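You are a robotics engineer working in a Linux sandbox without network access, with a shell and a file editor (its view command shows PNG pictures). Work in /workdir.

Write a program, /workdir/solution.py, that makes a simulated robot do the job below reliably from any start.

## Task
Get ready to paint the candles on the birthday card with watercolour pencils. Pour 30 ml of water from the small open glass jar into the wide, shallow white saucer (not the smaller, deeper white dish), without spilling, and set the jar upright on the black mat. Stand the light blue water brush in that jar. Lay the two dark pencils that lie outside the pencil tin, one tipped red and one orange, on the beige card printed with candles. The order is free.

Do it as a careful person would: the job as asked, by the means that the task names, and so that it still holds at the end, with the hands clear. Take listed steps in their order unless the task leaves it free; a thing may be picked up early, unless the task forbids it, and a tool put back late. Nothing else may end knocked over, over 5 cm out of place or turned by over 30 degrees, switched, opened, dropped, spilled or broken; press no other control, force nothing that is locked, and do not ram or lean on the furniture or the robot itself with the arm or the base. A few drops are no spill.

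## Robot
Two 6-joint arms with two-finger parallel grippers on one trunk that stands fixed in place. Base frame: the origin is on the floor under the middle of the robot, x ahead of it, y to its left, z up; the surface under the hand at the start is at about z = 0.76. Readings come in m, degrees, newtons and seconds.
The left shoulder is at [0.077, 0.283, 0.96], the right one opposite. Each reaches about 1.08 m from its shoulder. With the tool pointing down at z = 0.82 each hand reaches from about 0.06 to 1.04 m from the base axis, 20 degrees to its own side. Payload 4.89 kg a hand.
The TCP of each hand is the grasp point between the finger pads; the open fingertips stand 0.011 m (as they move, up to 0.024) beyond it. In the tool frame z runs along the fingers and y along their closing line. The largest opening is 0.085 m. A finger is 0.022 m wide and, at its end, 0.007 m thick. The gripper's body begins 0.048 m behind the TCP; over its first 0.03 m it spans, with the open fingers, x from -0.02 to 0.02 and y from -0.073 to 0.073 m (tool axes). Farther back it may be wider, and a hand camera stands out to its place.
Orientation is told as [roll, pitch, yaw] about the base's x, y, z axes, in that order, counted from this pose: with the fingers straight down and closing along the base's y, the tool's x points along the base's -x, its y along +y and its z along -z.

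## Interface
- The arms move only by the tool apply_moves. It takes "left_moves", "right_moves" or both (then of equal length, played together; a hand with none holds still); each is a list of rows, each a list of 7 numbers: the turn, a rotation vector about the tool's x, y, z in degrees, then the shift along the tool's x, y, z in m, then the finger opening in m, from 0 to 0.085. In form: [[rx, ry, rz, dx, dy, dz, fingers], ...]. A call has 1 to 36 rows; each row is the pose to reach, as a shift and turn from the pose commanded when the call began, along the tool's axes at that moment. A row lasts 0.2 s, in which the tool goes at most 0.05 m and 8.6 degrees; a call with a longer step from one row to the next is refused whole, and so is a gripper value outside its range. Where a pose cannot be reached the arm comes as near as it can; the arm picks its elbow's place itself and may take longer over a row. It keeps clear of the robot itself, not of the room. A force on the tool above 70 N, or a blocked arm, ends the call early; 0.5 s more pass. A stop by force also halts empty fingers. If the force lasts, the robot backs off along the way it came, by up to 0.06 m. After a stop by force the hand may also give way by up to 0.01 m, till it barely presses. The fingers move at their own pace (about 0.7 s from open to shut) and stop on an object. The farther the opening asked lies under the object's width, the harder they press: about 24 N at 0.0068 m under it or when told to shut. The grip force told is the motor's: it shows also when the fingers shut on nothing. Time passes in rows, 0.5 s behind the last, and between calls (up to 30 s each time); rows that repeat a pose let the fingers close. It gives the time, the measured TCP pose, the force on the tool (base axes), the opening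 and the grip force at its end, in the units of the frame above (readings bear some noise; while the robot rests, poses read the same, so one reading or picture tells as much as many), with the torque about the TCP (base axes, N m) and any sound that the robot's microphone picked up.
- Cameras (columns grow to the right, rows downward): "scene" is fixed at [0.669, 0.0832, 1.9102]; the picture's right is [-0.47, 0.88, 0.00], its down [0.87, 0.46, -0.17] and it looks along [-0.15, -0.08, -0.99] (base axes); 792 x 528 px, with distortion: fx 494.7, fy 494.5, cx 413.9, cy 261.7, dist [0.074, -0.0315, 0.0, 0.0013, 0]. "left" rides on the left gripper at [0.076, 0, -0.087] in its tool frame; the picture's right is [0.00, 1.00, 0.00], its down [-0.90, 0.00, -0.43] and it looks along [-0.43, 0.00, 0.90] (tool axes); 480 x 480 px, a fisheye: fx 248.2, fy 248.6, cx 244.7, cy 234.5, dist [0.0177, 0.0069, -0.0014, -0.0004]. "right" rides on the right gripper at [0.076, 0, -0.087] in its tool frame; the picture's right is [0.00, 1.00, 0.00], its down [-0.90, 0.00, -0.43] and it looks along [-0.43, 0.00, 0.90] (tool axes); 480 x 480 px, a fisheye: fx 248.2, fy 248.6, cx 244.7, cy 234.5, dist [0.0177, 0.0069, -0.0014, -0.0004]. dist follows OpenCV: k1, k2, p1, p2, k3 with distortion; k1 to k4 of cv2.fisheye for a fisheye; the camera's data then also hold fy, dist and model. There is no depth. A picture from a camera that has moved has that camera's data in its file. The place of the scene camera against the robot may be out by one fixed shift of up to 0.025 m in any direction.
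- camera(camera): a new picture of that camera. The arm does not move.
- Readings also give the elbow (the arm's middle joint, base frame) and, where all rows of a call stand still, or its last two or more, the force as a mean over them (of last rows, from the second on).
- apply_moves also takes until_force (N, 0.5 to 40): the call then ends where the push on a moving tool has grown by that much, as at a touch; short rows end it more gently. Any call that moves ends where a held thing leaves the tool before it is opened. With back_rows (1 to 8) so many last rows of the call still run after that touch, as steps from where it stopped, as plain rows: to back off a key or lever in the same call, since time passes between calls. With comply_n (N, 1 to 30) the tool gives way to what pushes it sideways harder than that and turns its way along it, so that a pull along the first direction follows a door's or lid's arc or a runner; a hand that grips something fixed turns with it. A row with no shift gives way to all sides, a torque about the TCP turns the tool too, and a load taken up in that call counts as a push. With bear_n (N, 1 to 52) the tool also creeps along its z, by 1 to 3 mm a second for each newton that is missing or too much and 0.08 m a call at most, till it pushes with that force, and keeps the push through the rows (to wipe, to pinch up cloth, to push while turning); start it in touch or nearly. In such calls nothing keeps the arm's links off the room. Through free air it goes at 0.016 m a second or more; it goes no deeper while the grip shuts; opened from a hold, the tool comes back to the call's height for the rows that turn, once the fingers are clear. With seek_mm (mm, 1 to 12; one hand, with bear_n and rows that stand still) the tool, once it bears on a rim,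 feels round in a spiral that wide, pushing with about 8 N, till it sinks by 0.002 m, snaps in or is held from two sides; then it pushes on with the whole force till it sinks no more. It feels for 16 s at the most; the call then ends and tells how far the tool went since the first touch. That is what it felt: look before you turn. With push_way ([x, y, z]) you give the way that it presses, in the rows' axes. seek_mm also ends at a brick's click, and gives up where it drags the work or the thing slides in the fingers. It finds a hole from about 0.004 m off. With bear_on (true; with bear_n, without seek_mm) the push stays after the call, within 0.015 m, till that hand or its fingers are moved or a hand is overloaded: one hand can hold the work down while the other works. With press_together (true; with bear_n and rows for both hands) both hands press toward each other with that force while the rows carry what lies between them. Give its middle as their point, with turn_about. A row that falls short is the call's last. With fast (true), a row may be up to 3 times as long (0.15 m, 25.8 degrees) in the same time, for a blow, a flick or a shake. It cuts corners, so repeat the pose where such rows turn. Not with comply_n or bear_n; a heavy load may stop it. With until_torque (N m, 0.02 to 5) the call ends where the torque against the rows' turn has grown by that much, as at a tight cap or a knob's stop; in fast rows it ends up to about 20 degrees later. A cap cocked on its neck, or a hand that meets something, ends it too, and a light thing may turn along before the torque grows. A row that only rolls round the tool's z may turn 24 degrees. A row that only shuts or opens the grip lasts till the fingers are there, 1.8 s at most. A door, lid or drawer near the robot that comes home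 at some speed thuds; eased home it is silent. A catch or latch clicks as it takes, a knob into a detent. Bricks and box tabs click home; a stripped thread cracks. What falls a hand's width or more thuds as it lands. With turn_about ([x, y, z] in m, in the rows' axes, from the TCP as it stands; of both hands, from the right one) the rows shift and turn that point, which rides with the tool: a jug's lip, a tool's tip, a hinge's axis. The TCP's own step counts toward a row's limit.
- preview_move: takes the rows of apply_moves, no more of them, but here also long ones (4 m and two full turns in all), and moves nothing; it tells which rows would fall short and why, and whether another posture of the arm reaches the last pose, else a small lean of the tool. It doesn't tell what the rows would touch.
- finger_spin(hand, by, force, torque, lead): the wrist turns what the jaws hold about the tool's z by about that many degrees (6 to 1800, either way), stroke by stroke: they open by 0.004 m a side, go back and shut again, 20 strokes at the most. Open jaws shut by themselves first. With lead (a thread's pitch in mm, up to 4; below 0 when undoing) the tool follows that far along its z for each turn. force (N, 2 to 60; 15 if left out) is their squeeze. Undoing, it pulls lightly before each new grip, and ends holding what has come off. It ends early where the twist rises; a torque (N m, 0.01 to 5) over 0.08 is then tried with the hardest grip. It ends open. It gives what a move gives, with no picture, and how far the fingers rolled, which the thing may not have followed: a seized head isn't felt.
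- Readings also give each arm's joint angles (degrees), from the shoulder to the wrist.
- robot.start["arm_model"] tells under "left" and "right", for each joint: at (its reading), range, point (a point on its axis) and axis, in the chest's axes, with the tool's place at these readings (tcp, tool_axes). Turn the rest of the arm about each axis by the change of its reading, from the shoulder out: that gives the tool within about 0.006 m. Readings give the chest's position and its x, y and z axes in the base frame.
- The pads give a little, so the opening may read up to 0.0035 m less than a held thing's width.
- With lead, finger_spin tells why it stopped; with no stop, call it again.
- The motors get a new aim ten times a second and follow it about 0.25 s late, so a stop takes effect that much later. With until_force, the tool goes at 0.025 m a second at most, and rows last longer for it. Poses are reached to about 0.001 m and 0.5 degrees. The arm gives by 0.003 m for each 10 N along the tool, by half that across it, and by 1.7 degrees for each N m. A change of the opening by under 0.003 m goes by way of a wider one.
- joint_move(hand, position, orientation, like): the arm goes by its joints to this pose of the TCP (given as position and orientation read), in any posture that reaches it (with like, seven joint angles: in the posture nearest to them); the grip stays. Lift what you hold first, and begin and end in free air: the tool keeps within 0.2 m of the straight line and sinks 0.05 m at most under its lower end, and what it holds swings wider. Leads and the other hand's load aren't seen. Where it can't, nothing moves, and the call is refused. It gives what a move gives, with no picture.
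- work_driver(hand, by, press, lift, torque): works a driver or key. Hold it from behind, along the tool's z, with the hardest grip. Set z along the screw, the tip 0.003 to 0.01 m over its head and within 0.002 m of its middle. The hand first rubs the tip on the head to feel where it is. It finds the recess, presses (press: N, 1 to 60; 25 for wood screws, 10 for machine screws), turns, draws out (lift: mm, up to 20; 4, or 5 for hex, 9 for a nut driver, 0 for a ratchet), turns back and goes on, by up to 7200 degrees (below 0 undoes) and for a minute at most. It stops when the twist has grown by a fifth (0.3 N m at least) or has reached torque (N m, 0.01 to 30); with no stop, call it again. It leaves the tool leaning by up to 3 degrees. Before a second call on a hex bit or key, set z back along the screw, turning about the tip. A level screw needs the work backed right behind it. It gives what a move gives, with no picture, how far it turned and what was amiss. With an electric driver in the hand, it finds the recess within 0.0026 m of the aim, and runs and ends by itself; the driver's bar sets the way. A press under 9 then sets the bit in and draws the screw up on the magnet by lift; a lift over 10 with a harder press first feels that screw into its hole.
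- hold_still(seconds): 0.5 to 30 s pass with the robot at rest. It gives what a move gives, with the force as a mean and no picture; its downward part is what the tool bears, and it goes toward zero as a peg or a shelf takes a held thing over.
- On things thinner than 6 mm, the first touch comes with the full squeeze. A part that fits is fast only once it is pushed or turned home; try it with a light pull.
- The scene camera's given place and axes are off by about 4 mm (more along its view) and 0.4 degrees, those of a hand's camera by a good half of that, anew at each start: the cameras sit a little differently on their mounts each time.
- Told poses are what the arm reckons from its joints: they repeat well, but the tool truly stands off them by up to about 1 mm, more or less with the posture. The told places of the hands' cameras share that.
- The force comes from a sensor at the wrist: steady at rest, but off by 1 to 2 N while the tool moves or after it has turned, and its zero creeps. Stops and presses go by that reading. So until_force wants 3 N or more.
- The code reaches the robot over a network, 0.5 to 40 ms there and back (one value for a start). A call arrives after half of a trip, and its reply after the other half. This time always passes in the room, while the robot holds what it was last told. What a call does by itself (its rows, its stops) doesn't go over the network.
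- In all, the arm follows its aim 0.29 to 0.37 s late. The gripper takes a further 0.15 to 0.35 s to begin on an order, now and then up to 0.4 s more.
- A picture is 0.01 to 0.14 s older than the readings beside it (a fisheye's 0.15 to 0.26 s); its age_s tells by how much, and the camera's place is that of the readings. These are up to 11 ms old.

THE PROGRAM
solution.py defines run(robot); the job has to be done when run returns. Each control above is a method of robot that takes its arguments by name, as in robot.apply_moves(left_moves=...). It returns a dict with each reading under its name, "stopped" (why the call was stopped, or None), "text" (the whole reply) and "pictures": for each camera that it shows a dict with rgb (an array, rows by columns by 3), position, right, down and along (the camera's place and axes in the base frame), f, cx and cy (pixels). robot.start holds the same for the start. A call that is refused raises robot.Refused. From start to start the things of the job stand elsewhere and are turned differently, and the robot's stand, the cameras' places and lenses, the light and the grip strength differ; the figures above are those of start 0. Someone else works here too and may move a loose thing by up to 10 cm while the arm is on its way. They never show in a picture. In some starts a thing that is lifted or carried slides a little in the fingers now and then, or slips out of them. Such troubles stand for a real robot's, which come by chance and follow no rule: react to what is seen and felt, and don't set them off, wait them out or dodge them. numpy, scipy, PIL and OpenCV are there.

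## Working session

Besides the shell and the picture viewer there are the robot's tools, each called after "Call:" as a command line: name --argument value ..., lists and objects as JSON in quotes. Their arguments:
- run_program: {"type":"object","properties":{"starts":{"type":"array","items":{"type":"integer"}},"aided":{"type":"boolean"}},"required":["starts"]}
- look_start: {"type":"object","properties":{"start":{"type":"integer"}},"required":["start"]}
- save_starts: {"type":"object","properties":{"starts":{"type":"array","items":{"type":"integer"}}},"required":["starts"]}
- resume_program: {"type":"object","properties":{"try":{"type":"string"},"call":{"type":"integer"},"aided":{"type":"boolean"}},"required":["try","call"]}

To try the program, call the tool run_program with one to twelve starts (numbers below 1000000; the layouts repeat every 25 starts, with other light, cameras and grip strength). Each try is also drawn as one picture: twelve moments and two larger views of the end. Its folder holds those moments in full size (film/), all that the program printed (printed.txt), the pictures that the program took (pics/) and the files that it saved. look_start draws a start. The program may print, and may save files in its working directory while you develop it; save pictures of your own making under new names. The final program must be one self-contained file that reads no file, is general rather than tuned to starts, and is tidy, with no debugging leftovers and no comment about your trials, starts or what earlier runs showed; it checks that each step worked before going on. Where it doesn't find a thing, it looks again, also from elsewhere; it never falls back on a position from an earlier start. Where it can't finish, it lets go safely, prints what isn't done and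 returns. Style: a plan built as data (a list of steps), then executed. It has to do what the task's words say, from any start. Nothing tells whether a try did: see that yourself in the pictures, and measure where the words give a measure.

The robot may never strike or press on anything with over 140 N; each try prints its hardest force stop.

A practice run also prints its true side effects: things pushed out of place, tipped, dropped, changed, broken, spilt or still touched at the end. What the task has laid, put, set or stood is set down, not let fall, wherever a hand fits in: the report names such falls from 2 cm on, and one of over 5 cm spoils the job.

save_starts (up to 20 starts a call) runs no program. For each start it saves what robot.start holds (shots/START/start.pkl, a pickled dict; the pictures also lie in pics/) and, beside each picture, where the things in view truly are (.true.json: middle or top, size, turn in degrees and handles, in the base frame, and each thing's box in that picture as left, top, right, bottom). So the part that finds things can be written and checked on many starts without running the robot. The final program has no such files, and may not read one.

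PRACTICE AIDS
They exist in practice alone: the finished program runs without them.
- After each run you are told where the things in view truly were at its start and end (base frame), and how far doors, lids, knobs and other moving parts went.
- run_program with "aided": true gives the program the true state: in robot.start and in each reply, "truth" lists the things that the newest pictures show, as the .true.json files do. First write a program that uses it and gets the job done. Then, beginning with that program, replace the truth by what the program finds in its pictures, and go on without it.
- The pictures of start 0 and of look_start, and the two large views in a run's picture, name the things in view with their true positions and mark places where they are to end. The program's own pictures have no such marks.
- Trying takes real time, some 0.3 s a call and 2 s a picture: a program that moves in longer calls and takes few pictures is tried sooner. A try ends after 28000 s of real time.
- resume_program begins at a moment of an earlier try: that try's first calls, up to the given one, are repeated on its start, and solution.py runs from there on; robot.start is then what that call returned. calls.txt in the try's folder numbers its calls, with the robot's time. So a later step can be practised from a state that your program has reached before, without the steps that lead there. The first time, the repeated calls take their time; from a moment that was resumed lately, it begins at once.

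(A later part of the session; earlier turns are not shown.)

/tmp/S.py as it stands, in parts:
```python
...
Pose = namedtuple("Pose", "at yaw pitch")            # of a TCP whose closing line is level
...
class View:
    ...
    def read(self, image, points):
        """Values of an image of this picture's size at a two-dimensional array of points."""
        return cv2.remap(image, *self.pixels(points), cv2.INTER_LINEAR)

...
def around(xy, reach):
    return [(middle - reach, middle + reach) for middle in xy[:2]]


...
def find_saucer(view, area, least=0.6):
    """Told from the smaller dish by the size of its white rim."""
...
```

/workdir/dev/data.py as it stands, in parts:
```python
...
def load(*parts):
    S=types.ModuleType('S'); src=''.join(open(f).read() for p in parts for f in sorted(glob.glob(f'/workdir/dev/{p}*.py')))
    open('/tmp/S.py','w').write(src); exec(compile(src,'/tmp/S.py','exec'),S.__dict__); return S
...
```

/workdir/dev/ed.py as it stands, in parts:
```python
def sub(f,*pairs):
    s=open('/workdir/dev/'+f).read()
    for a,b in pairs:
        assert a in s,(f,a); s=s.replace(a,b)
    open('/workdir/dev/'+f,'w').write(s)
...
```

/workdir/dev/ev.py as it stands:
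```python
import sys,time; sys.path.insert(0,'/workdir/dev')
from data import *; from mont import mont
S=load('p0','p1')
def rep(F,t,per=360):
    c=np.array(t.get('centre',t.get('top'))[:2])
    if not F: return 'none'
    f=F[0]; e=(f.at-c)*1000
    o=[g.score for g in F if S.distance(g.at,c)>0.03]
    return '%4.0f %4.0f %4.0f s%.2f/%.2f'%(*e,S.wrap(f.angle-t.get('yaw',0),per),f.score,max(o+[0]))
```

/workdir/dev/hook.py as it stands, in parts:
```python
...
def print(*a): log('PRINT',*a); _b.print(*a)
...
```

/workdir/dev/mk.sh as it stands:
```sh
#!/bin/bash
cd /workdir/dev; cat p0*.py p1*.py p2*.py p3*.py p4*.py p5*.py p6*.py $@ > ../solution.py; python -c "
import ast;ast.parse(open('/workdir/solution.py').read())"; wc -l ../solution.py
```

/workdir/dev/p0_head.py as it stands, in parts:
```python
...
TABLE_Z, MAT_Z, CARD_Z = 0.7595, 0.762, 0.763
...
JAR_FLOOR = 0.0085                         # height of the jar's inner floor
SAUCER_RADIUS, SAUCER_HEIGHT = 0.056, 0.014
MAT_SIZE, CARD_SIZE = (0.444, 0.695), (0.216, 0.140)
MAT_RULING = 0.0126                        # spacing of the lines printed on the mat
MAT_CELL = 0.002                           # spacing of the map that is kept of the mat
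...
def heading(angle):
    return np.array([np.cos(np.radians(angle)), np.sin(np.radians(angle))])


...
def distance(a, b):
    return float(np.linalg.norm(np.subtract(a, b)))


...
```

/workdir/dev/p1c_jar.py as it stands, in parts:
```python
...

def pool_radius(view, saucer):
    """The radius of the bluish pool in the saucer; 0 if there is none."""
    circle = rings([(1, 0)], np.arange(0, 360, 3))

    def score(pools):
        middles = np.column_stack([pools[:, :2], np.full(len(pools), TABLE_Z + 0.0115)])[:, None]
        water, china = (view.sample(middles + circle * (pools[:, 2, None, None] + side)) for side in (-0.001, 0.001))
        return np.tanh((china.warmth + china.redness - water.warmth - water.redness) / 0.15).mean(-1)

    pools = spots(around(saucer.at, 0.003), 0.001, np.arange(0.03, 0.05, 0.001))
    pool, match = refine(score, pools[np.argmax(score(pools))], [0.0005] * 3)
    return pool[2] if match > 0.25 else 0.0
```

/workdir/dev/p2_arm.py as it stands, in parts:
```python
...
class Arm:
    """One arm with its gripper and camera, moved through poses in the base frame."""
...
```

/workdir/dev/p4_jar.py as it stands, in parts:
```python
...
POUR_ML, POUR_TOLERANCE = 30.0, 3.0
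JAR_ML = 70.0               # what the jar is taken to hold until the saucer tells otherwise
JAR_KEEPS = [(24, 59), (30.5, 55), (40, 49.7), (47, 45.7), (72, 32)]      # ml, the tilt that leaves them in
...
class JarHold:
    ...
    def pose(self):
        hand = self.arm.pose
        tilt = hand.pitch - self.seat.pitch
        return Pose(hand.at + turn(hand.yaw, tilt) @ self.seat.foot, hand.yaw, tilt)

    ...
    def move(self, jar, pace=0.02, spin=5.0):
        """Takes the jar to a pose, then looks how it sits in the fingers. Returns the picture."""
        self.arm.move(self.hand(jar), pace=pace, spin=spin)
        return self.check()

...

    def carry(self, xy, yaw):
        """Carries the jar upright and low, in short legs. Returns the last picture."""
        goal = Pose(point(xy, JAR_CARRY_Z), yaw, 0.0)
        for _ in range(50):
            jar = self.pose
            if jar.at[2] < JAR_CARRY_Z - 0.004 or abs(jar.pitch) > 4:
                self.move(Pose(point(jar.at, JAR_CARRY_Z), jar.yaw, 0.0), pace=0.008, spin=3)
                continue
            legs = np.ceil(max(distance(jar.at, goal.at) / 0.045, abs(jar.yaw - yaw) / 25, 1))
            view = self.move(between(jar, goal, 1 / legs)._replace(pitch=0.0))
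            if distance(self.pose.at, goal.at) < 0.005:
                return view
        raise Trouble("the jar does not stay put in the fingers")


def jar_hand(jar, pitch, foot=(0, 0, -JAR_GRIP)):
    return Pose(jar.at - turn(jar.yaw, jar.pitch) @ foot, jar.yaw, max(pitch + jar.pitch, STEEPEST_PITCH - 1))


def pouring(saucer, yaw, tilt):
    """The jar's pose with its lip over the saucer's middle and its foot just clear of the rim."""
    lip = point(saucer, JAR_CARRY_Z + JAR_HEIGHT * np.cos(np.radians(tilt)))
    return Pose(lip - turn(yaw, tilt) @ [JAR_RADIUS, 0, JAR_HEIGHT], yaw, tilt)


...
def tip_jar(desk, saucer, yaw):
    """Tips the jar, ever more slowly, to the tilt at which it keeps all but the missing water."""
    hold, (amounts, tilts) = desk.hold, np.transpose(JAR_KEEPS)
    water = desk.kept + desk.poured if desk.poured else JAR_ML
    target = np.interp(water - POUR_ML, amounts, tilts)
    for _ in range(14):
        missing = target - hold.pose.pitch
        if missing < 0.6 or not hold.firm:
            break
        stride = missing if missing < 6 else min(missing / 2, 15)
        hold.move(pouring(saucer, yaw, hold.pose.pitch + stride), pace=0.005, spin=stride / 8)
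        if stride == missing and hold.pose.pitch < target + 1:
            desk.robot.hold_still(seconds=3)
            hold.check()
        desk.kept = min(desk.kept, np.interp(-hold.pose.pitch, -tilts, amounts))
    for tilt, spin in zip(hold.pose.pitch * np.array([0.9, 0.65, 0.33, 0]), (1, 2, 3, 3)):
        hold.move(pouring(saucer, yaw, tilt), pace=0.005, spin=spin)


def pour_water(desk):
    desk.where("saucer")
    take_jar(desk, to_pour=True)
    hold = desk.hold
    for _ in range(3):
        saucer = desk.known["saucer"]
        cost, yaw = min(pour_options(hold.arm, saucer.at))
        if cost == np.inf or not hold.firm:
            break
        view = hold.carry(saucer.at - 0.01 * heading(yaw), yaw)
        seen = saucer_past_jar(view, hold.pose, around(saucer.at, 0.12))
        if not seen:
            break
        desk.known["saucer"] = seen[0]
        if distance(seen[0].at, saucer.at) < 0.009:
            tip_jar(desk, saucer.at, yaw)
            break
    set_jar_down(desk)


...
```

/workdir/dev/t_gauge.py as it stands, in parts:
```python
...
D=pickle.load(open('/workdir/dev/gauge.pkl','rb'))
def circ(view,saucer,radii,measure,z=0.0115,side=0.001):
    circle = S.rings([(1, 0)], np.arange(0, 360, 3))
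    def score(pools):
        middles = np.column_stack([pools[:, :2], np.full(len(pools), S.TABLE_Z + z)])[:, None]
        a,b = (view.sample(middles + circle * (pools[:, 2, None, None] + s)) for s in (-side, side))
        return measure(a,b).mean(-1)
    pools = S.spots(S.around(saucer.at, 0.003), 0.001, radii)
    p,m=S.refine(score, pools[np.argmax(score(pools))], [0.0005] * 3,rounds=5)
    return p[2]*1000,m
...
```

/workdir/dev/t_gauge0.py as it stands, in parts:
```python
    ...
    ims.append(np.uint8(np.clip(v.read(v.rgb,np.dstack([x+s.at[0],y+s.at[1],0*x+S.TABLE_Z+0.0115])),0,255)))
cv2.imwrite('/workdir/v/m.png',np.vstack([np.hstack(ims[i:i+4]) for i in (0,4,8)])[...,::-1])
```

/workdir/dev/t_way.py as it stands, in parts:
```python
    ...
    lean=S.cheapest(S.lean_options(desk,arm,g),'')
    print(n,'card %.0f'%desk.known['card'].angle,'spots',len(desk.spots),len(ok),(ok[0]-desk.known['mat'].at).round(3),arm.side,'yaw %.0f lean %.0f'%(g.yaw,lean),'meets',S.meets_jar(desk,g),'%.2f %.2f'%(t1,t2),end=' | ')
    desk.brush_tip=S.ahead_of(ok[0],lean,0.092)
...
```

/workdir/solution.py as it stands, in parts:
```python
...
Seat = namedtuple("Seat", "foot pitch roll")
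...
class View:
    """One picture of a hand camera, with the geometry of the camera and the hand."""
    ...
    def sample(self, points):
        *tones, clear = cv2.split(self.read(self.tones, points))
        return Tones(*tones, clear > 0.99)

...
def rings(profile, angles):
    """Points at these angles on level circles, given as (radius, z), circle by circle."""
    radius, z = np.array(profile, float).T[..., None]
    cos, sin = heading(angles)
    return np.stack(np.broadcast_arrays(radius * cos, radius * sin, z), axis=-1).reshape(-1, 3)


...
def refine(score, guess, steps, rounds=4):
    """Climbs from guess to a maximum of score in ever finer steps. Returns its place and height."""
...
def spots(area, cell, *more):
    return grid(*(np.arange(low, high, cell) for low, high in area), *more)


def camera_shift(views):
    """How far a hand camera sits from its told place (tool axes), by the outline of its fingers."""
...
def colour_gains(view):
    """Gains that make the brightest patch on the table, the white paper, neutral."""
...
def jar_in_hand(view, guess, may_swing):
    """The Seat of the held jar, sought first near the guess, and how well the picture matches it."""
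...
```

Call:
resume_program --try "029_start49" --call 65

```text
start 49: the program ran to its end; ended at 130 s after 4 calls; force stops 0; side effects: water jar tipped; spilled 43 ml or g; water jar is still touched; something was spilt; picture: runs/037_start49/film.png
truly, at the start (base frame, m): water jar middle [1.015, 0.12, 0.788], turned -106.0 degrees; mixing saucer middle [0.675, -0.14, 0.768], turned -90.0 degrees; craft mat top [0.838, 0.288, 0.762], turned -90.0 degrees; water brush middle [0.712, 0.223, 0.769], turned -83.0 degrees; scarlet pencil middle [0.513, 0.525, 0.763], turned -97.0 degrees; birthday card middle [0.85, 0.235, 0.763], its own corners [[0.731, 0.284, 0.763], [0.757, 0.146, 0.763], [0.969, 0.186, 0.763], [0.943, 0.323, 0.763]], 100% lying open; orange pencil middle [0.456, -0.095, 0.763], turned 64.0 degrees; brush cap middle [0.65, -0.007, 0.768], turned 10.0 degrees; sponge middle [0.66, -0.27, 0.776]; lemon pencil middle [0.738, 0.514, 0.769], turned -119.0 degrees; yellow pencil middle [0.745, 0.51, 0.769], turned -119.0 degrees; cherry pencil middle [0.767, 0.497, 0.769], turned -119.0 degrees; magenta pencil middle [0.774, 0.493, 0.769], turned -119.0 degrees; crimson pencil middle [0.781, 0.49, 0.769], turned -119.0 degrees; violet pencil middle [0.788, 0.485, 0.769], turned -119.0 degrees; indigo pencil middle [0.795, 0.481, 0.769], turned -119.0 degrees
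truly, at the end (base frame, m): water jar middle [0.453, 0.002, 0.918], turned -59.0 degrees; mixing saucer middle [0.675, -0.14, 0.768], turned -90.0 degrees; craft mat top [0.838, 0.288, 0.762], turned -90.0 degrees; water brush middle [0.712, 0.223, 0.769], turned -83.0 degrees; scarlet pencil middle [0.513, 0.525, 0.763], turned -97.0 degrees; birthday card middle [0.85, 0.235, 0.763], its own corners [[0.731, 0.284, 0.763], [0.757, 0.146, 0.763], [0.969, 0.186, 0.763], [0.943, 0.323, 0.763]], 100% lying open; orange pencil middle [0.456, -0.095, 0.763], turned 64.0 degrees; brush cap middle [0.65, -0.007, 0.768], turned 10.0 degrees; sponge middle [0.66, -0.27, 0.776]; scrap paper middle [0.791, 0.058, 0.763], its own corners [[0.69, 0.138, 0.763], [0.677, -0.002, 0.763], [0.893, -0.021, 0.763], [0.905, 0.118, 0.763]], 100% lying open; paint rag middle [0.665, -0.435, 0.762], its own corners [[0.595, -0.373, 0.76], [0.594, -0.38, 0.762], [0.598, -0.379, 0.764], [0.602, -0.375, 0.765]], 27% lying open; small spray bottle trigger middle [0.791, -0.48, 0.94], turned to -0.0 degrees (shut 0.0, open 20.0)
truly, parts that move: small spray bottle trigger turns from 0 (shut) to 20 (open) degrees: -0 at the start, -0 to -0 on the way, -0 at the end; heat tool switch slides from 0 (shut) to 12 (open) mm: 0 at the start, 0 to 0 on the way, 0 at the end
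start pitch -24.50003293045085
0.0724
```

```bash
cd /workdir && cp dev/final_029.py solution.py && cd dev && cat > plain.py <<'E'
from ev import *
import json,re,types
def load_run(d):
    calls=[l.split() for l in open(d+'/calls.txt') if l[0].isdigit()]
    F=sorted((f for f in glob.glob(d+'/pics/*.png') if not os.path.basename(f).startswith('000')),key=lambda f:int(os.path.basename(f).split('_')[0]))
    cams=[int(c[0]) for c in calls if c[3]=='camera']; hs=[int(c[0]) for c in calls if c[3]=='hold_still']
    return dict(zip(cams,F)),hs,{int(c[0]):float(c[1]) for c in calls}
def axes(f):
    p=json.load(open(f[:-4]+'.json')); return p,np.array([p['right'],p['down'],p['along']]).T
_C={}
def view(f,gap=0.0853,cal=True):
    d=os.path.dirname(f); side=f.split('_')[-1][:-4]; _,C0=axes(d+f'/000_{side}.png'); p,C=axes(f)
    Q=C@C0.T@S.TOOL_DOWN; tcp=np.array(p['position'])-Q@[0.076,0,-0.0868]
    wb,off=np.ones(3),np.zeros(3)
    if cal:
        if (d,side) not in _C:
            v=[view(g,cal=False) for g in sorted(glob.glob(d+f'/*_{side}.png'))[1:3]]; _C[d,side]=S.colour_gains(v[0]),S.camera_shift(v)
        wb,off=_C[d,side]
    arm=types.SimpleNamespace(gap=gap,measured=lambda:(tcp,Q),camera_offset=off,white_balance=wb)
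    return S.View(dict(p,position=np.array(p['position']),rgb=np.ascontiguousarray(cv2.imread(f)[...,::-1])),arm)
E
cat > t_tilt.py <<'E'
from plain import *
TRUE={49:27,48:28,24:29,46:29,20:30,22:30,21:32,47:33}
ims=[]
for s,ml in TRUE.items():
    d=f'/workdir/runs/029_start{s}'; F,hs,T=load_run(d); h=hs[0]
    seat=S.Seat(np.array([0.002,0,-0.022]),-25.,0.); out=[]
    for n in range(h-17,h+16,2):
        if n not in F: continue
        st,m=S.jar_in_hand(view(F[n],0.073),seat,True); out.append(('*' if n==h+1 else '')+'%.1f'%st.pitch); seat=seat._replace(foot=st.foot)
    print(s,ml,' '.join(out),np.round(st.foot*1000,1),round(st.roll,1))
    ims.append(cv2.resize(cv2.imread(F[h+1])[190:430,120:370],None,fx=1.7,fy=1.7,interpolation=cv2.INTER_CUBIC)); cv2.putText(ims[-1],f'{s}: {ml}',(5,20),0,0.7,(0,255,255),2)
cv2.imwrite('/workdir/v/m.png',np.vstack([np.hstack(ims[:4]),np.hstack(ims[4:])]))
E
python t_tilt.py
```

```text
49 27 -24.8 -24.8 -24.8 -25.0 -25.0 -25.0 -24.8 -25.0 -24.0 *-24.0 -24.0 -24.2 -24.2 -24.0 -24.0 -24.0 -24.2 [  0.9   0.2 -20.1] 0.0
48 28 -25.5 -25.5 -25.5 -25.5 -25.5 -25.8 -25.5 -25.5 -25.5 *-25.5 -25.5 -24.8 -24.8 -24.8 -24.8 -24.8 -24.8 [  1.3   0.2 -21.2] 0.2
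24 29 -25.2 -25.2 -25.2 -25.2 -25.2 -25.5 -25.2 -25.2 -25.2 *-25.2 -25.2 -25.2 -25.2 -24.8 -25.0 -25.0 -25.0 [  1.9  -0.1 -23.4] 0.0
46 29 -25.2 -25.5 -25.5 -25.2 -25.2 -25.5 -24.5 -24.8 -24.8 *-24.8 -25.0 -25.2 -25.0 -25.2 -25.0 -25.2 -25.2 [  0.9   0.4 -21.6] 0.5
20 30 -25.0 -25.0 -25.0 -25.2 -25.0 -24.8 -24.5 -25.0 -24.8 *-25.2 -25.0 -24.8 -24.8 -25.0 -25.2 -25.0 -25.0 [  2.5  -0.4 -22.9] 0.0
22 30 -25.0 -25.0 -25.0 -25.0 -25.0 -25.2 -25.0 -25.0 -24.8 *-25.0 -25.0 -25.0 -24.8 -25.0 -25.0 -25.0 -25.0 [  0.9  -0.1 -20.6] 0.5
21 32 -25.0 -25.0 -25.0 -24.8 -24.8 -25.2 -24.0 -24.5 -24.2 *-24.5 -24.5 -24.5 -24.5 -24.8 -24.8 -25.0 -24.8 [  1.7   0.2 -20.8] 0.5
47 33 -25.0 -25.0 -25.0 -24.8 -24.8 -25.2 -24.8 -24.2 -24.0 *-24.2 -24.5 -24.8 -24.8 -24.8 -24.8 -24.8 -24.8 [  1.9   0.6 -21.4] 0.8
```

View /workdir/v/m.png

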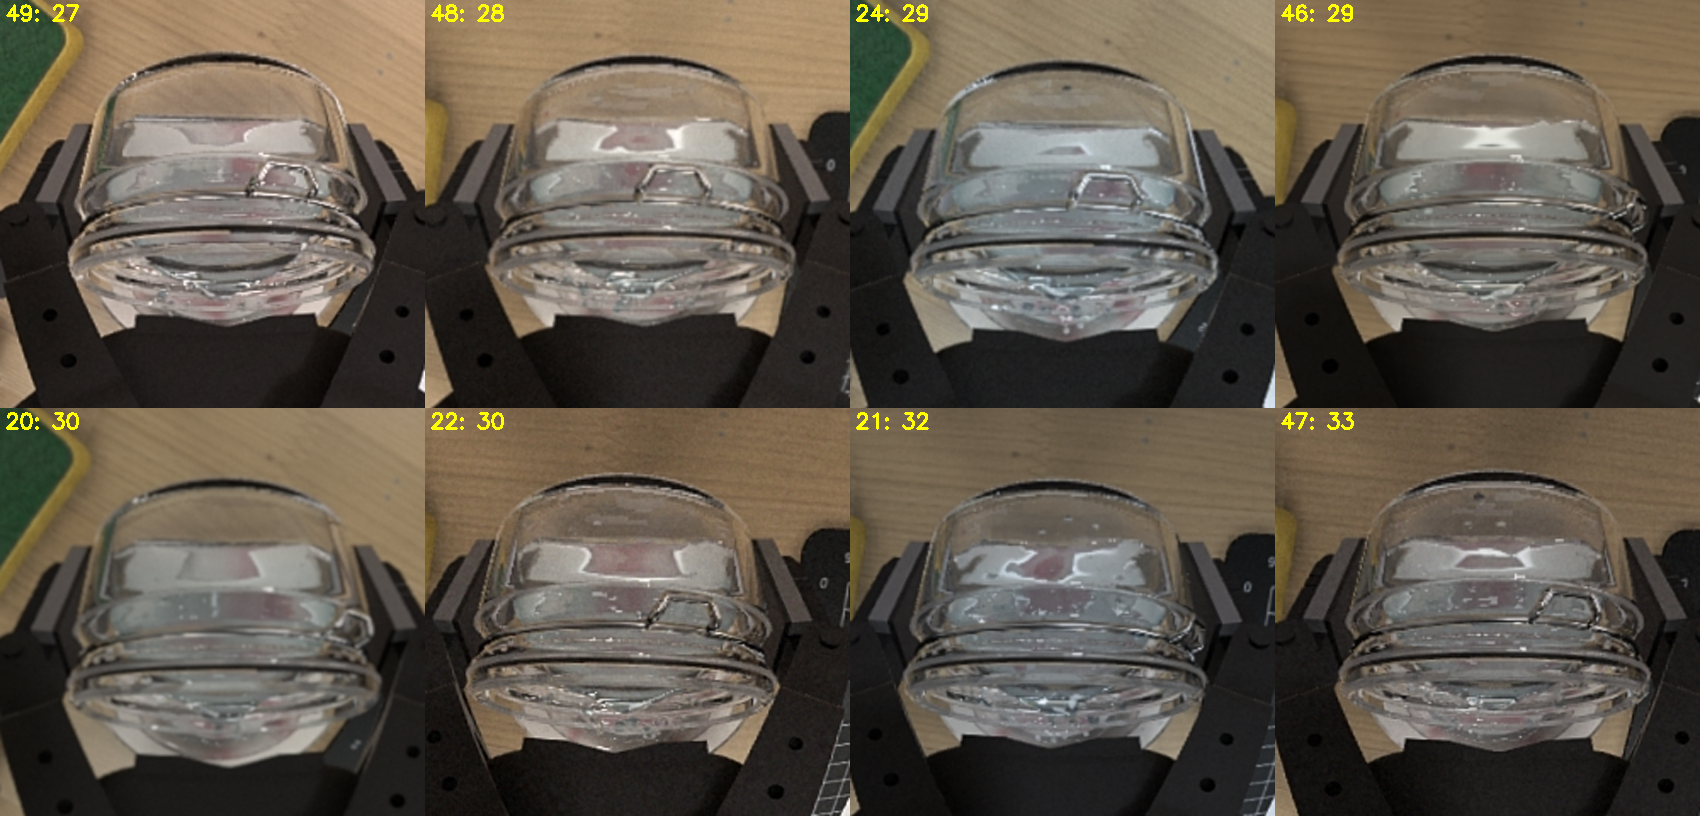

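```bash
cd /workdir && cat > dev/e10.py <<'E'


def run(robot):
    side='right' if robot.start['right_finger_gap']<0.08 else 'left'
    a=Arm(robot,side); a.opening=0.0
    saucer=np.array([0.575,-0.24] if side=='right' else [0.675,-0.14]); yaw=a.pose.yaw; out=[]
    def go(t,spin):
        a.move(jar_hand(pouring(saucer,yaw,t),-25),pace=0.005,spin=spin); out.append(a.reading[side+'_orientation'][1]+25)
    for t,spin in ((15,2),(30,1),(40,0.6),(45,0.3),(49.7,0.22)): go(t,spin)
    robot.hold_still(seconds=3)
    for t,spin in ((45,0.25),(30,1),(0,3)): go(t,spin)
    print(np.round(out,1))
    a.move(a.pose._replace(at=np.array([0.45,0.0,0.92]))); a.move(a.pose._replace(pitch=85),spin=3); robot.hold_still(seconds=6)
E
dev/mk.sh e10.py
```

```text
1395 ../solution.py
```

Call:
resume_program --try "029_start47" --call 33

```text
start 47: the program ran to its end; ended at 123 s after 13 calls; force stops 0; side effects: water jar tipped; spilled 38 ml or g; water jar is still touched; something was spilt; picture: runs/038_start47/film.png
truly, at the start (base frame, m): water jar middle [0.678, -0.124, 0.788], turned -89.0 degrees; mixing saucer middle [0.575, -0.24, 0.768], turned -90.0 degrees; craft mat top [0.738, 0.187, 0.762], turned -90.0 degrees; water brush middle [0.612, 0.122, 0.769], turned -98.0 degrees; scarlet pencil middle [0.47, 0.102, 0.763], turned -68.0 degrees; birthday card middle [0.75, 0.135, 0.763], its own corners [[0.631, 0.183, 0.763], [0.657, 0.046, 0.763], [0.869, 0.086, 0.763], [0.843, 0.223, 0.763]], 100% lying open; orange pencil middle [0.404, -0.025, 0.763], turned -167.0 degrees; small spray bottle trigger middle [0.691, -0.58, 0.94], turned to -0.0 degrees (shut 0.0, open 20.0); sponge middle [0.56, -0.37, 0.776]; heat tool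 switch middle [0.81, -0.332, 0.81], slid to 0.0 (shut 0.0, open 0.012); magenta pencil middle [0.674, 0.393, 0.769], turned -119.0 degrees; violet pencil middle [0.688, 0.385, 0.769], turned -119.0 degrees; cherry pencil middle [0.667, 0.397, 0.769], turned -119.0 degrees; crimson pencil middle [0.681, 0.39, 0.769], turned -119.0 degrees; indigo pencil middle [0.695, 0.381, 0.769], turned -119.0 degrees; yellow pencil middle [0.645, 0.409, 0.769], turned -119.0 degrees
truly, at the end (base frame, m): water jar middle [0.453, 0.0, 0.916], turned -81.0 degrees; mixing saucer middle [0.575, -0.24, 0.768], turned -90.0 degrees; craft mat top [0.738, 0.187, 0.762], turned -90.0 degrees; water brush middle [0.612, 0.122, 0.769], turned -98.0 degrees; scarlet pencil middle [0.47, 0.102, 0.763], turned -68.0 degrees; birthday card middle [0.75, 0.135, 0.763], its own corners [[0.631, 0.183, 0.763], [0.657, 0.046, 0.763], [0.869, 0.086, 0.763], [0.843, 0.223, 0.763]], 100% lying open; orange pencil middle [0.404, -0.025, 0.763], turned -167.0 degrees; brush cap middle [0.55, -0.107, 0.768], turned 10.0 degrees; scrap paper middle [0.691, -0.042, 0.763], its own corners [[0.59, 0.038, 0.763], [0.577, -0.102, 0.763], [0.792, -0.121, 0.763], [0.805, 0.018, 0.763]], 100% lying open; craft mat middle [0.739, 0.187, 0.761], turned -90.0 degrees; lemon pencil middle [0.638, 0.414, 0.769], turned -119.0 degrees; yellow pencil middle [0.645, 0.409, 0.769], turned -119.0 degrees; pencil tin lid middle [0.625, 0.665, 0.763], turned -86.0 degrees; sponge middle [0.56, -0.37, 0.776]; cherry pencil middle [0.667, 0.397, 0.769], turned -119.0 degrees; magenta pencil middle [0.674, 0.393, 0.769], turned -119.0 degrees
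truly, parts that move: small spray bottle trigger turns from 0 (shut) to 20 (open) degrees: -0 at the start, -0 to -0 on the way, -0 at the end; heat tool switch slides from 0 (shut) to 12 (open) mm: 0 at the start, 0 to 0 on the way, 0 at the end
[14.9 29.4 39.9 45.1 49.8 45.  30.   0. ]
```

Call:
resume_program --try "029_start49" --call 46

```text
start 49: the program ran to its end; ended at 147 s after 13 calls; force stops 0; side effects: water jar tipped; spilled 41 ml or g; water jar is still touched; something was spilt; picture: runs/039_start49/film.png
truly, at the start (base frame, m): water jar middle [1.015, 0.12, 0.788], turned -106.0 degrees; mixing saucer middle [0.675, -0.14, 0.768], turned -90.0 degrees; craft mat top [0.838, 0.288, 0.762], turned -90.0 degrees; water brush middle [0.712, 0.223, 0.769], turned -83.0 degrees; scarlet pencil middle [0.513, 0.525, 0.763], turned -97.0 degrees; birthday card middle [0.85, 0.235, 0.763], its own corners [[0.731, 0.284, 0.763], [0.757, 0.146, 0.763], [0.969, 0.186, 0.763], [0.943, 0.323, 0.763]], 100% lying open; orange pencil middle [0.456, -0.095, 0.763], turned 64.0 degrees; brush cap middle [0.65, -0.007, 0.768], turned 10.0 degrees; sponge middle [0.66, -0.27, 0.776]; lemon pencil middle [0.738, 0.514, 0.769], turned -119.0 degrees; yellow pencil middle [0.745, 0.51, 0.769], turned -119.0 degrees; cherry pencil middle [0.767, 0.497, 0.769], turned -119.0 degrees; magenta pencil middle [0.774, 0.493, 0.769], turned -119.0 degrees; crimson pencil middle [0.781, 0.49, 0.769], turned -119.0 degrees; violet pencil middle [0.788, 0.485, 0.769], turned -119.0 degrees; indigo pencil middle [0.795, 0.481, 0.769], turned -119.0 degrees
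truly, at the end (base frame, m): water jar middle [0.452, 0.002, 0.918], turned -59.0 degrees; mixing saucer middle [0.675, -0.14, 0.768], turned -90.0 degrees; craft mat top [0.838, 0.288, 0.762], turned -90.0 degrees; water brush middle [0.712, 0.223, 0.769], turned -83.0 degrees; scarlet pencil middle [0.513, 0.525, 0.763], turned -97.0 degrees; birthday card middle [0.85, 0.235, 0.763], its own corners [[0.731, 0.284, 0.763], [0.757, 0.146, 0.763], [0.969, 0.186, 0.763], [0.943, 0.323, 0.763]], 100% lying open; orange pencil middle [0.456, -0.095, 0.763], turned 64.0 degrees; brush cap middle [0.65, -0.007, 0.768], turned 10.0 degrees; sponge middle [0.66, -0.27, 0.776]; scrap paper middle [0.791, 0.058, 0.763], its own corners [[0.69, 0.138, 0.763], [0.677, -0.002, 0.763], [0.893, -0.021, 0.763], [0.905, 0.118, 0.763]], 100% lying open; paint rag middle [0.665, -0.435, 0.762], its own corners [[0.595, -0.373, 0.76], [0.594, -0.38, 0.762], [0.598, -0.379, 0.764], [0.602, -0.375, 0.765]], 27% lying open; small spray bottle trigger middle [0.791, -0.48, 0.94], turned to -0.0 degrees (shut 0.0, open 20.0)
truly, parts that move: small spray bottle trigger turns from 0 (shut) to 20 (open) degrees: -0 at the start, -0 to -0 on the way, -0 at the end; heat tool switch slides from 0 (shut) to 12 (open) mm: 0 at the start, 0 to 0 on the way, 0 at the end
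[15.4 30.  40.1 45.1 49.8 45.2 30.1  0.1]
```

```bash
cd /workdir && cat > dev/e10.py <<'E'


def run(robot):
    import pickle
    side='right' if robot.start['right_finger_gap']<0.08 else 'left'
    a=Arm(robot,side); a.opening=0.0
    b=Arm(robot,'left')
    saucer=np.array([0.575,-0.24]); yaw=a.pose.yaw; out=[]
    try:
        b.move(Pose(np.array([0.66,0.1,1.0]),0,0)); b.move(Pose(np.array([0.64,0.02,0.84]),75,-10))
    except Trouble as e: print(e)
    def snap(t):
        out.append((t,a.reading[side+'_orientation'][1]+25,a.reading['t'],robot.camera(camera=side)['pictures'][side],robot.camera(camera='left')['pictures']['left'],a.reading['text']))
    def go(t,spin):
        a.move(jar_hand(pouring(saucer,yaw,t),-25),pace=0.005,spin=spin); snap(t)
    go(15,2); go(30,2)
    for t,spin in ((40,1.2),(45,0.6),(46,.3),(47,.3),(48,.3),(49,.3),(50,.3),(51,.3),(52,.3)):
        go(t,spin)
        for s in (1,4): a.reading=robot.hold_still(seconds=s); snap(t)
    pickle.dump(out,open('seq.pkl','wb'))
E
dev/mk.sh e10.py
```

```text
1402 ../solution.py
```

Call:
resume_program --try "029_start47" --call 33

```text
start 47: the program ran to its end; ended at 142 s after 89 calls; force stops 0; side effects: water jar tipped; water jar is still touched; picture: runs/040_start47/film.png
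truly, at the start (base frame, m): water jar middle [0.678, -0.124, 0.788], turned -89.0 degrees; mixing saucer middle [0.575, -0.24, 0.768], turned -90.0 degrees; craft mat top [0.738, 0.187, 0.762], turned -90.0 degrees; water brush middle [0.612, 0.122, 0.769], turned -98.0 degrees; scarlet pencil middle [0.47, 0.102, 0.763], turned -68.0 degrees; birthday card middle [0.75, 0.135, 0.763], its own corners [[0.631, 0.183, 0.763], [0.657, 0.046, 0.763], [0.869, 0.086, 0.763], [0.843, 0.223, 0.763]], 100% lying open; orange pencil middle [0.404, -0.025, 0.763], turned -167.0 degrees; small spray bottle trigger middle [0.691, -0.58, 0.94], turned to -0.0 degrees (shut 0.0, open 20.0); sponge middle [0.56, -0.37, 0.776]; heat tool switch middle [0.81, -0.332, 0.81], slid to 0.0 (shut 0.0, open 0.012); magenta pencil middle [0.674, 0.393, 0.769], turned -119.0 degrees; violet pencil middle [0.688, 0.385, 0.769], turned -119.0 degrees; cherry pencil middle [0.667, 0.397, 0.769], turned -119.0 degrees; crimson pencil middle [0.681, 0.39, 0.769], turned -119.0 degrees; indigo pencil middle [0.695, 0.381, 0.769], turned -119.0 degrees; yellow pencil middle [0.645, 0.409, 0.769], turned -119.0 degrees
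truly, at the end (base frame, m): water jar middle [0.534, -0.244, 0.829], turned -94.0 degrees; mixing saucer middle [0.575, -0.24, 0.768], turned -90.0 degrees; craft mat top [0.738, 0.187, 0.762], turned -90.0 degrees; water brush middle [0.612, 0.122, 0.769], turned -98.0 degrees; scarlet pencil middle [0.47, 0.102, 0.763], turned -68.0 degrees; birthday card middle [0.75, 0.135, 0.763], its own corners [[0.631, 0.183, 0.763], [0.657, 0.046, 0.763], [0.869, 0.086, 0.763], [0.843, 0.223, 0.763]], 100% lying open; orange pencil middle [0.404, -0.025, 0.763], turned -167.0 degrees; scrap paper middle [0.691, -0.042, 0.763], its own corners [[0.59, 0.038, 0.763], [0.577, -0.102, 0.763], [0.792, -0.121, 0.763], [0.805, 0.018, 0.763]], 100% lying open; sponge middle [0.56, -0.37, 0.776]; brush cap middle [0.55, -0.107, 0.768], turned 10.0 degrees; craft mat middle [0.739, 0.187, 0.761], turned -90.0 degrees; heat tool switch middle [0.81, -0.332, 0.81], slid to 0.0 (shut 0.0, open 0.012); paint rag middle [0.565, -0.535, 0.762], its own corners [[0.495, -0.473, 0.76], [0.494, -0.48, 0.762], [0.498, -0.479, 0.764], [0.502, -0.475, 0.765]], 27% lying open; heat tool middle [0.796, -0.329, 0.783], turned -10.0 degrees; white pencil middle [0.798, 0.328, 0.769], turned -119.0 degrees; black pencil middle [0.791, 0.332, 0.769], turned -119.0 degrees
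truly, parts that move: small spray bottle trigger turns from 0 (shut) to 20 (open) degrees: -0 at the start, -0 to -0 on the way, -0 at the end; heat tool switch slides from 0 (shut) to 12 (open) mm: 0 at the start, 0 to 0 on the way, 0 at the end
```

```bash
cd /workdir && cp dev/final_029.py solution.py && python - <<'E'
import pickle,cv2,numpy as np
O=pickle.load(open('runs/040_start47/seq.pkl','rb'))
print(O[3][5][:1200])
top=np.hstack([cv2.putText(cv2.resize(np.ascontiguousarray(o[3]['rgb'][210:390,200:215,::-1]),None,fx=3.6,fy=3,interpolation=cv2.INTER_CUBIC),'%.1f'%o[1],(2,15),0,0.5,(0,255,255),1) for o in O])
bot=np.hstack([O[i][4]['rgb'][...,::-1] for i in (2,10,28)])
bot=cv2.resize(bot,(top.shape[1],top.shape[1]//3))
cv2.imwrite('v/m.png',np.vstack([top,bot]))
E
```

```text
t: 72.6
left_position: [0.6389, 0.02, 0.838]
left_orientation: [0.0, -10.1, 75.1]
left_force: [2.6, 3.3, -0.3]
left_mean force: [2.52, 3.33, -0.07]
left_wrist_torque: [-0.55, 0.32, 0.1]
left_finger_gap: 0.0853
left_grasp_force: 0.1
left_joint angles: [27.1, 39.9, 0.0, 81.7, 119.5, 99.8, 102.3]
left_elbow: [0.2999, 0.29, 1.286]
right_position: [0.5276, -0.2441, 0.8257]
right_orientation: [0.1, 14.7, 5.0]
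right_force: [-0.6, -0.1, -1.9]
right_mean force: [-0.38, 0.19, -2.23]
right_wrist_torque: [0.03, -0.06, 0.02]
right_finger_gap: 0.0728
right_grasp_force: 24.6
right_joint angles: [5.0, 22.1, 0.0, 111.1, 118.5, 89.9, 0.0]
right_elbow: [0.219, -0.3991, 1.354]
chest position: [0.0002, -0.0001, 0.9602]
chest axes: [[1.0, 0.0, 0.0], [0.0, 1.0, 0.0], [0.0, 0.0, 1.0]]
```

View /workdir/v/m.png

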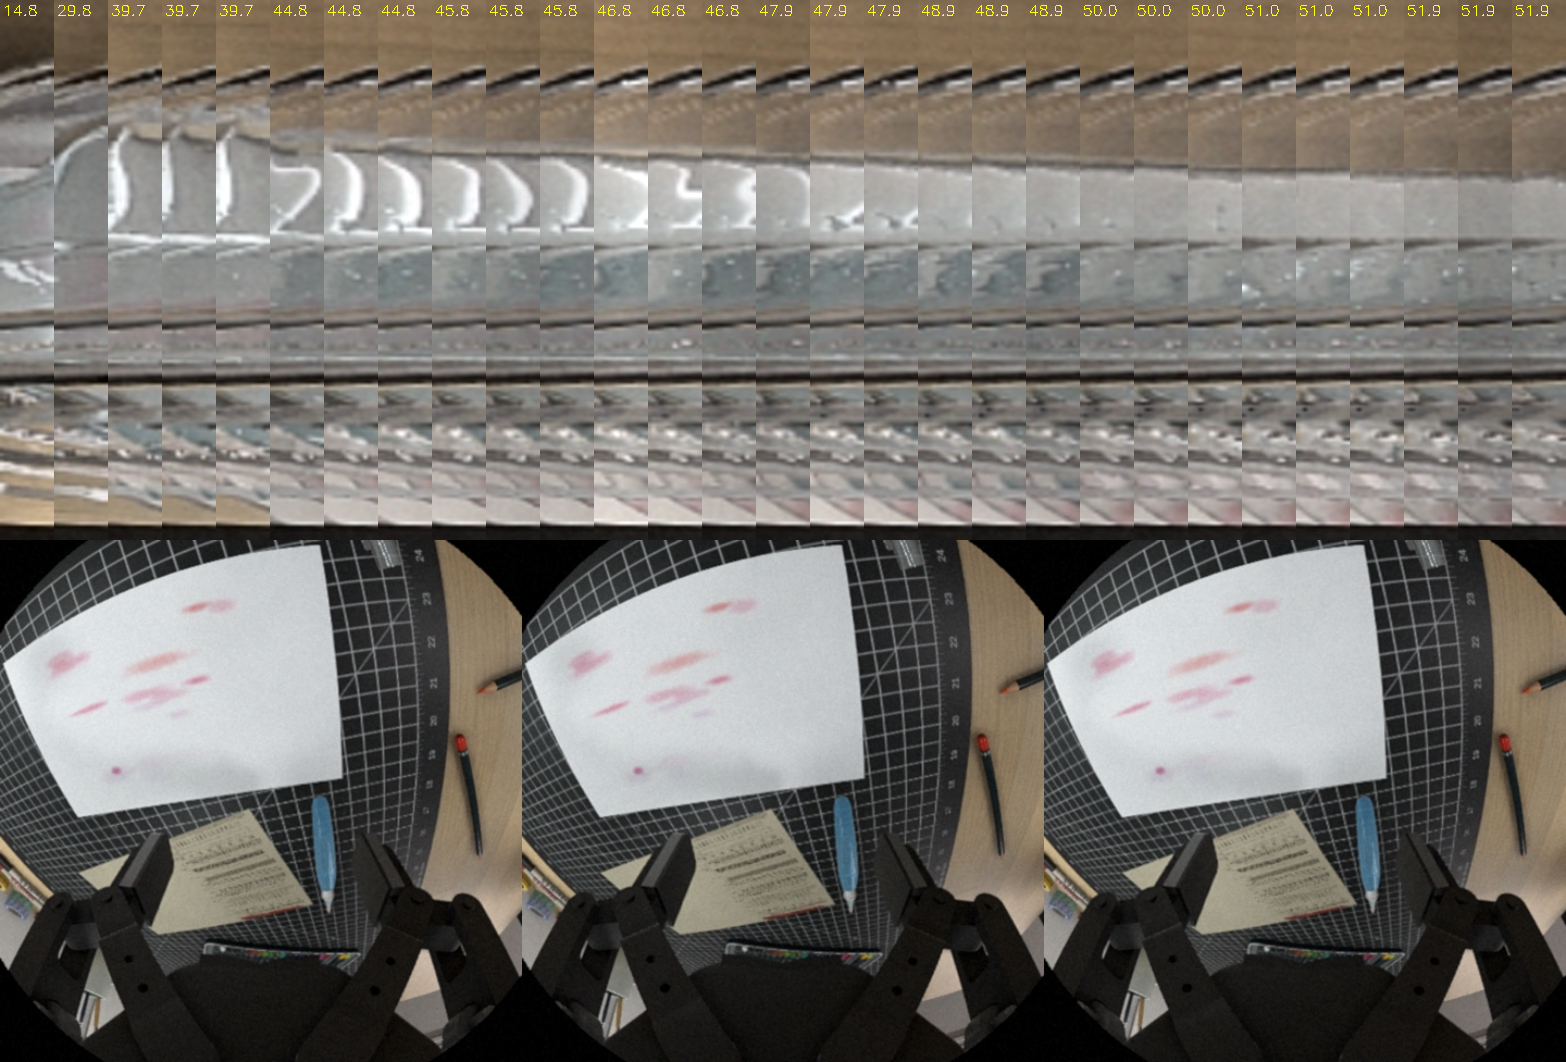

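```bash
cd /workdir && python - <<'E'
import pickle,cv2,numpy as np
from scipy import ndimage
O=pickle.load(open('runs/040_start47/seq.pkl','rb'))
def peak(p,a,b):
    k=a+np.argmax(p[a:b]); return k+0.5*(p[k-1]-p[k+1])/(p[k-1]-2*p[k]+p[k+1])
for o in O[5:]:
    I=np.log(o[3]['rgb'].astype(float)+8); r=[]
    for c in (slice(200,225),slice(225,265),slice(265,290)):
        p=ndimage.gaussian_filter1d((I[:,c,2]-0.5*I[:,c,0]).mean(1),1,order=1); r.append(peak(p,252,278))
    q=-ndimage.gaussian_filter1d(I[:,235:255].mean((1,2)),1)
    print('%.1f %.1f'%o[1:3],np.round(r,2),'foot %.2f rim %.2f'%(peak(q,220,240),peak(q,328,342)))
E
```

```text
44.8 80.6 [252.41 252.78 252.38] foot 229.80 rim 334.82
44.8 82.2 [253.51 253.27 254.02] foot 229.73 rim 334.80
44.8 86.7 [254.9  256.09 256.97] foot 229.65 rim 334.75
45.8 88.6 [263.12 256.85 256.87] foot 229.63 rim 334.73
45.8 90.1 [262.88 256.91 257.62] foot 229.58 rim 334.71
45.8 94.7 [262.99 256.53 256.69] foot 229.63 rim 334.66
46.8 96.5 [264.16 258.03 258.43] foot 229.70 rim 334.63
46.8 98.1 [263.99 258.34 259.03] foot 229.71 rim 334.59
46.8 102.6 [263.66 258.74 265.59] foot 229.63 rim 334.50
47.9 104.5 [264.7  259.78 259.74] foot 229.59 rim 334.48
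47.9 106.1 [264.6  259.73 260.14] foot 229.63 rim 334.43
47.9 110.6 [264.95 259.78 266.4 ] foot 229.61 rim 334.33
48.9 112.5 [265.8  260.81 261.52] foot 229.51 rim 334.31
48.9 114.0 [265.66 260.61 261.41] foot 229.48 rim 334.27
48.9 118.6 [265.68 260.83 261.44] foot 229.46 rim 334.19
50.0 120.5 [266.36 261.92 263.93] foot 229.51 rim 334.18
50.0 122.0 [266.12 262.02 269.33] foot 229.46 rim 334.15
50.0 126.5 [267.95 264.81 267.91] foot 229.43 rim 334.13
51.0 128.4 [267.76 265.84 266.37] foot 229.41 rim 334.14
51.0 129.9 [267.18 266.79 267.06] foot 229.38 rim 334.09
51.0 134.5 [268.83 266.11 267.05] foot 229.42 rim 334.01
51.9 136.4 [268.74 266.16 267.11] foot 229.39 rim 333.99
51.9 137.9 [268.97 267.25 266.99] foot 229.37 rim 333.98
51.9 142.5 [269.39 266.99 267.73] foot 229.31 rim 333.84
```

```bash
cd /workdir/dev && cat > t_gauge2.py <<'E'
from plain import *
src=open('t_gauge.py').read(); exec(src[src.index('def circ'):src.index('R=[]')])
TRUE={49:27,48:28,24:29,46:29,20:30,22:30,21:32,47:33,23:None,45:None}; R=[]
for s,ml in TRUE.items():
    d=f'/workdir/runs/029_start{s}'; F,hs,T=load_run(d); h=hs[0]; N=sorted(F)
    n=next(b for a,b in zip(N,N[1:]) if a>h and b-a>3)
    v=view(F[n]); sa=S.find_saucer(v,S.around(v.tcp,0.15))[0]
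    p=circ(v,sa,np.arange(0.03,0.05,0.001),water); q=circ(v,sa,np.arange(0.054,0.061,0.001),rim2); q2=circ(v,sa,np.arange(0.055,0.061,0.001),water)
    print(s,ml,np.round([*p,*q,*q2],2),'%.2f %.2f'%(p[0]/q[0]*58.35,p[0]/q2[0]))
    if ml: R.append([ml,p[0],p[0]/q[0]*58.35,p[0]/q2[0]*58.35])
R=np.array(R)
for i in (1,2,3): e=R[:,i]-(R[:,0]-30)/2.85; print(e.mean(),e.std(ddof=1)*2.85,np.polyfit(R[:,0]-30,R[:,i],1))
E
python t_gauge2.py
```

```text
49 27 [42.34  0.59 58.44  0.52 58.38  0.88] 42.28 0.73
48 28 [42.    0.54 58.06  0.5  57.97  0.86] 42.21 0.72
24 29 [42.19  0.69 57.97  0.51 57.91  0.89] 42.46 0.73
46 29 [42.38  0.6  57.91  0.53 57.81  0.87] 42.70 0.73
20 30 [42.16  0.58 57.69  0.49 57.59  0.87] 42.64 0.73
22 30 [42.72  0.59 57.91  0.53 57.78  0.87] 43.05 0.74
21 32 [43.25  0.67 58.09  0.5  57.97  0.85] 43.44 0.75
47 33 [43.56  0.65 57.88  0.52 57.81  0.87] 43.92 0.75
23 None [42.34  0.61 57.91  0.51 57.78  0.86] 42.67 0.73
45 None [43.06  0.7  58.03  0.5  57.97  0.88] 43.30 0.74
42.66193804824563 0.9962471214207727 [ 0.24517045 42.63551136]
42.92525791272518 0.6168827984796554 [ 0.28709309 42.90931189]
42.991794363351 0.6049213266576652 [ 0.28983707 42.97653433]
```

```bash
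cd /workdir/dev && cat ed.py && python - <<'E'
from ed import *
sub('p0_head.py',("SAUCER_RADIUS, SAUCER_HEIGHT = 0.056, 0.014\n","SAUCER_RADIUS, SAUCER_HEIGHT = 0.056, 0.014\nSAUCER_OUTLINE = 0.0583                    # its radius as it shows from above, at the water's level\n"))
s=open('p1c_jar.py').read(); i=s.index('def pool_radius'); j=s.index('else 0.0\n',i)+len('else 0.0\n')
s=s[:i]+'''def pool_radius(view, saucer):
    """The radius of the bluish pool in the saucer, whose outline gives the scale; 0 if there is none."""
    circle = rings([(1, 0)], np.arange(0, 360, 3))

    def bluer_inside(discs):
        middles = np.column_stack([discs[:, :2], np.full(len(discs), TABLE_Z + 0.0115)])[:, None]
        inner, outer = (view.sample(middles + circle * (discs[:, 2, None, None] + side)) for side in (-0.001, 0.001))
        return np.tanh((outer.warmth + outer.redness - inner.warmth - inner.redness) / 0.15).mean(-1)

    def fit(smallest, largest):
        discs = spots(around(saucer.at, 0.003), 0.001, np.arange(smallest, largest, 0.001))
        disc, match = refine(bluer_inside, discs[np.argmax(bluer_inside(discs))], [0.0005] * 3)
        return disc[2] if match > 0.28 else 0.0

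    return fit(0.03, 0.05) * SAUCER_OUTLINE / (fit(0.055, 0.061) or SAUCER_OUTLINE)
'''+s[j:]
open('p1c_jar.py','w').write(s)
sub('p4_jar.py',
("JAR_ML = 70.0 ","POUR_SCATTER = 2.0          # ml by which a pour may fall short although the jar was full enough\nJAR_ML = 70.0 "),
("water = desk.kept + desk.poured if desk.poured else JAR_ML","water = min(desk.kept + desk.poured + POUR_SCATTER, JAR_ML) if desk.poured else JAR_ML"),
("def carry(self, xy, yaw):","def carry(self, xy, yaw, while_firm=False):"),
("if distance(self.pose.at, goal.at) < 0.005:","if distance(self.pose.at, goal.at) < 0.005 or (while_firm and not self.firm):"),
("view = hold.carry(saucer.at - 0.01 * heading(yaw), yaw)\n        seen = saucer_past_jar","view = hold.carry(saucer.at - 0.01 * heading(yaw), yaw, while_firm=True)\n        seen = hold.firm and saucer_past_jar"))
E
./mk.sh && cd .. && diff dev/final_029.py solution.py | grep -c '^[<>]'; awk 'length>119' solution.py; cd dev; cat > t_gauge3.py <<'E'
from plain import *
for s in (49,48,24,46,20,22,21,47,23,45):
    d=f'/workdir/runs/029_start{s}'; F,hs,T=load_run(d); h=hs[0]; N=sorted(F)
    n=next(b for a,b in zip(N,N[1:]) if a>h and b-a>3); o=[]
    for k in (N[6],n):
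        v=view(F[k]); sa=S.find_saucer(v,S.around(v.tcp,0.15))
        o.append(round(float(np.interp(S.pool_radius(v,sa[0]),[0.032,0.0408,0.043,0.047],[0,23.5,30,41])),1) if sa else None)
    print(s,o)
E
python t_gauge3.py
```

```text
def sub(f,*pairs):
    s=open('/workdir/dev/'+f).read()
    for a,b in pairs:
        assert a in s,(f,a); s=s.replace(a,b)
    open('/workdir/dev/'+f,'w').write(s)
def cut(f,a,b,new):
    s=open('/workdir/dev/'+f).read(); i=s.index(a); j=s.index(b,i) if b else len(s)
    open('/workdir/dev/'+f,'w').write(s[:i]+new+s[j:])
1387 ../solution.py
33
49 [0.0, 28.0]
48 [0.0, 27.7]
24 [0.0, 28.5]
46 [0.0, 29.2]
20 [0.0, 29.2]
22 [0.0, 30.1]
21 [0.0, 31.3]
47 [0.0, 32.6]
23 [0.0, 29.2]
45 [0.0, 30.8]
```

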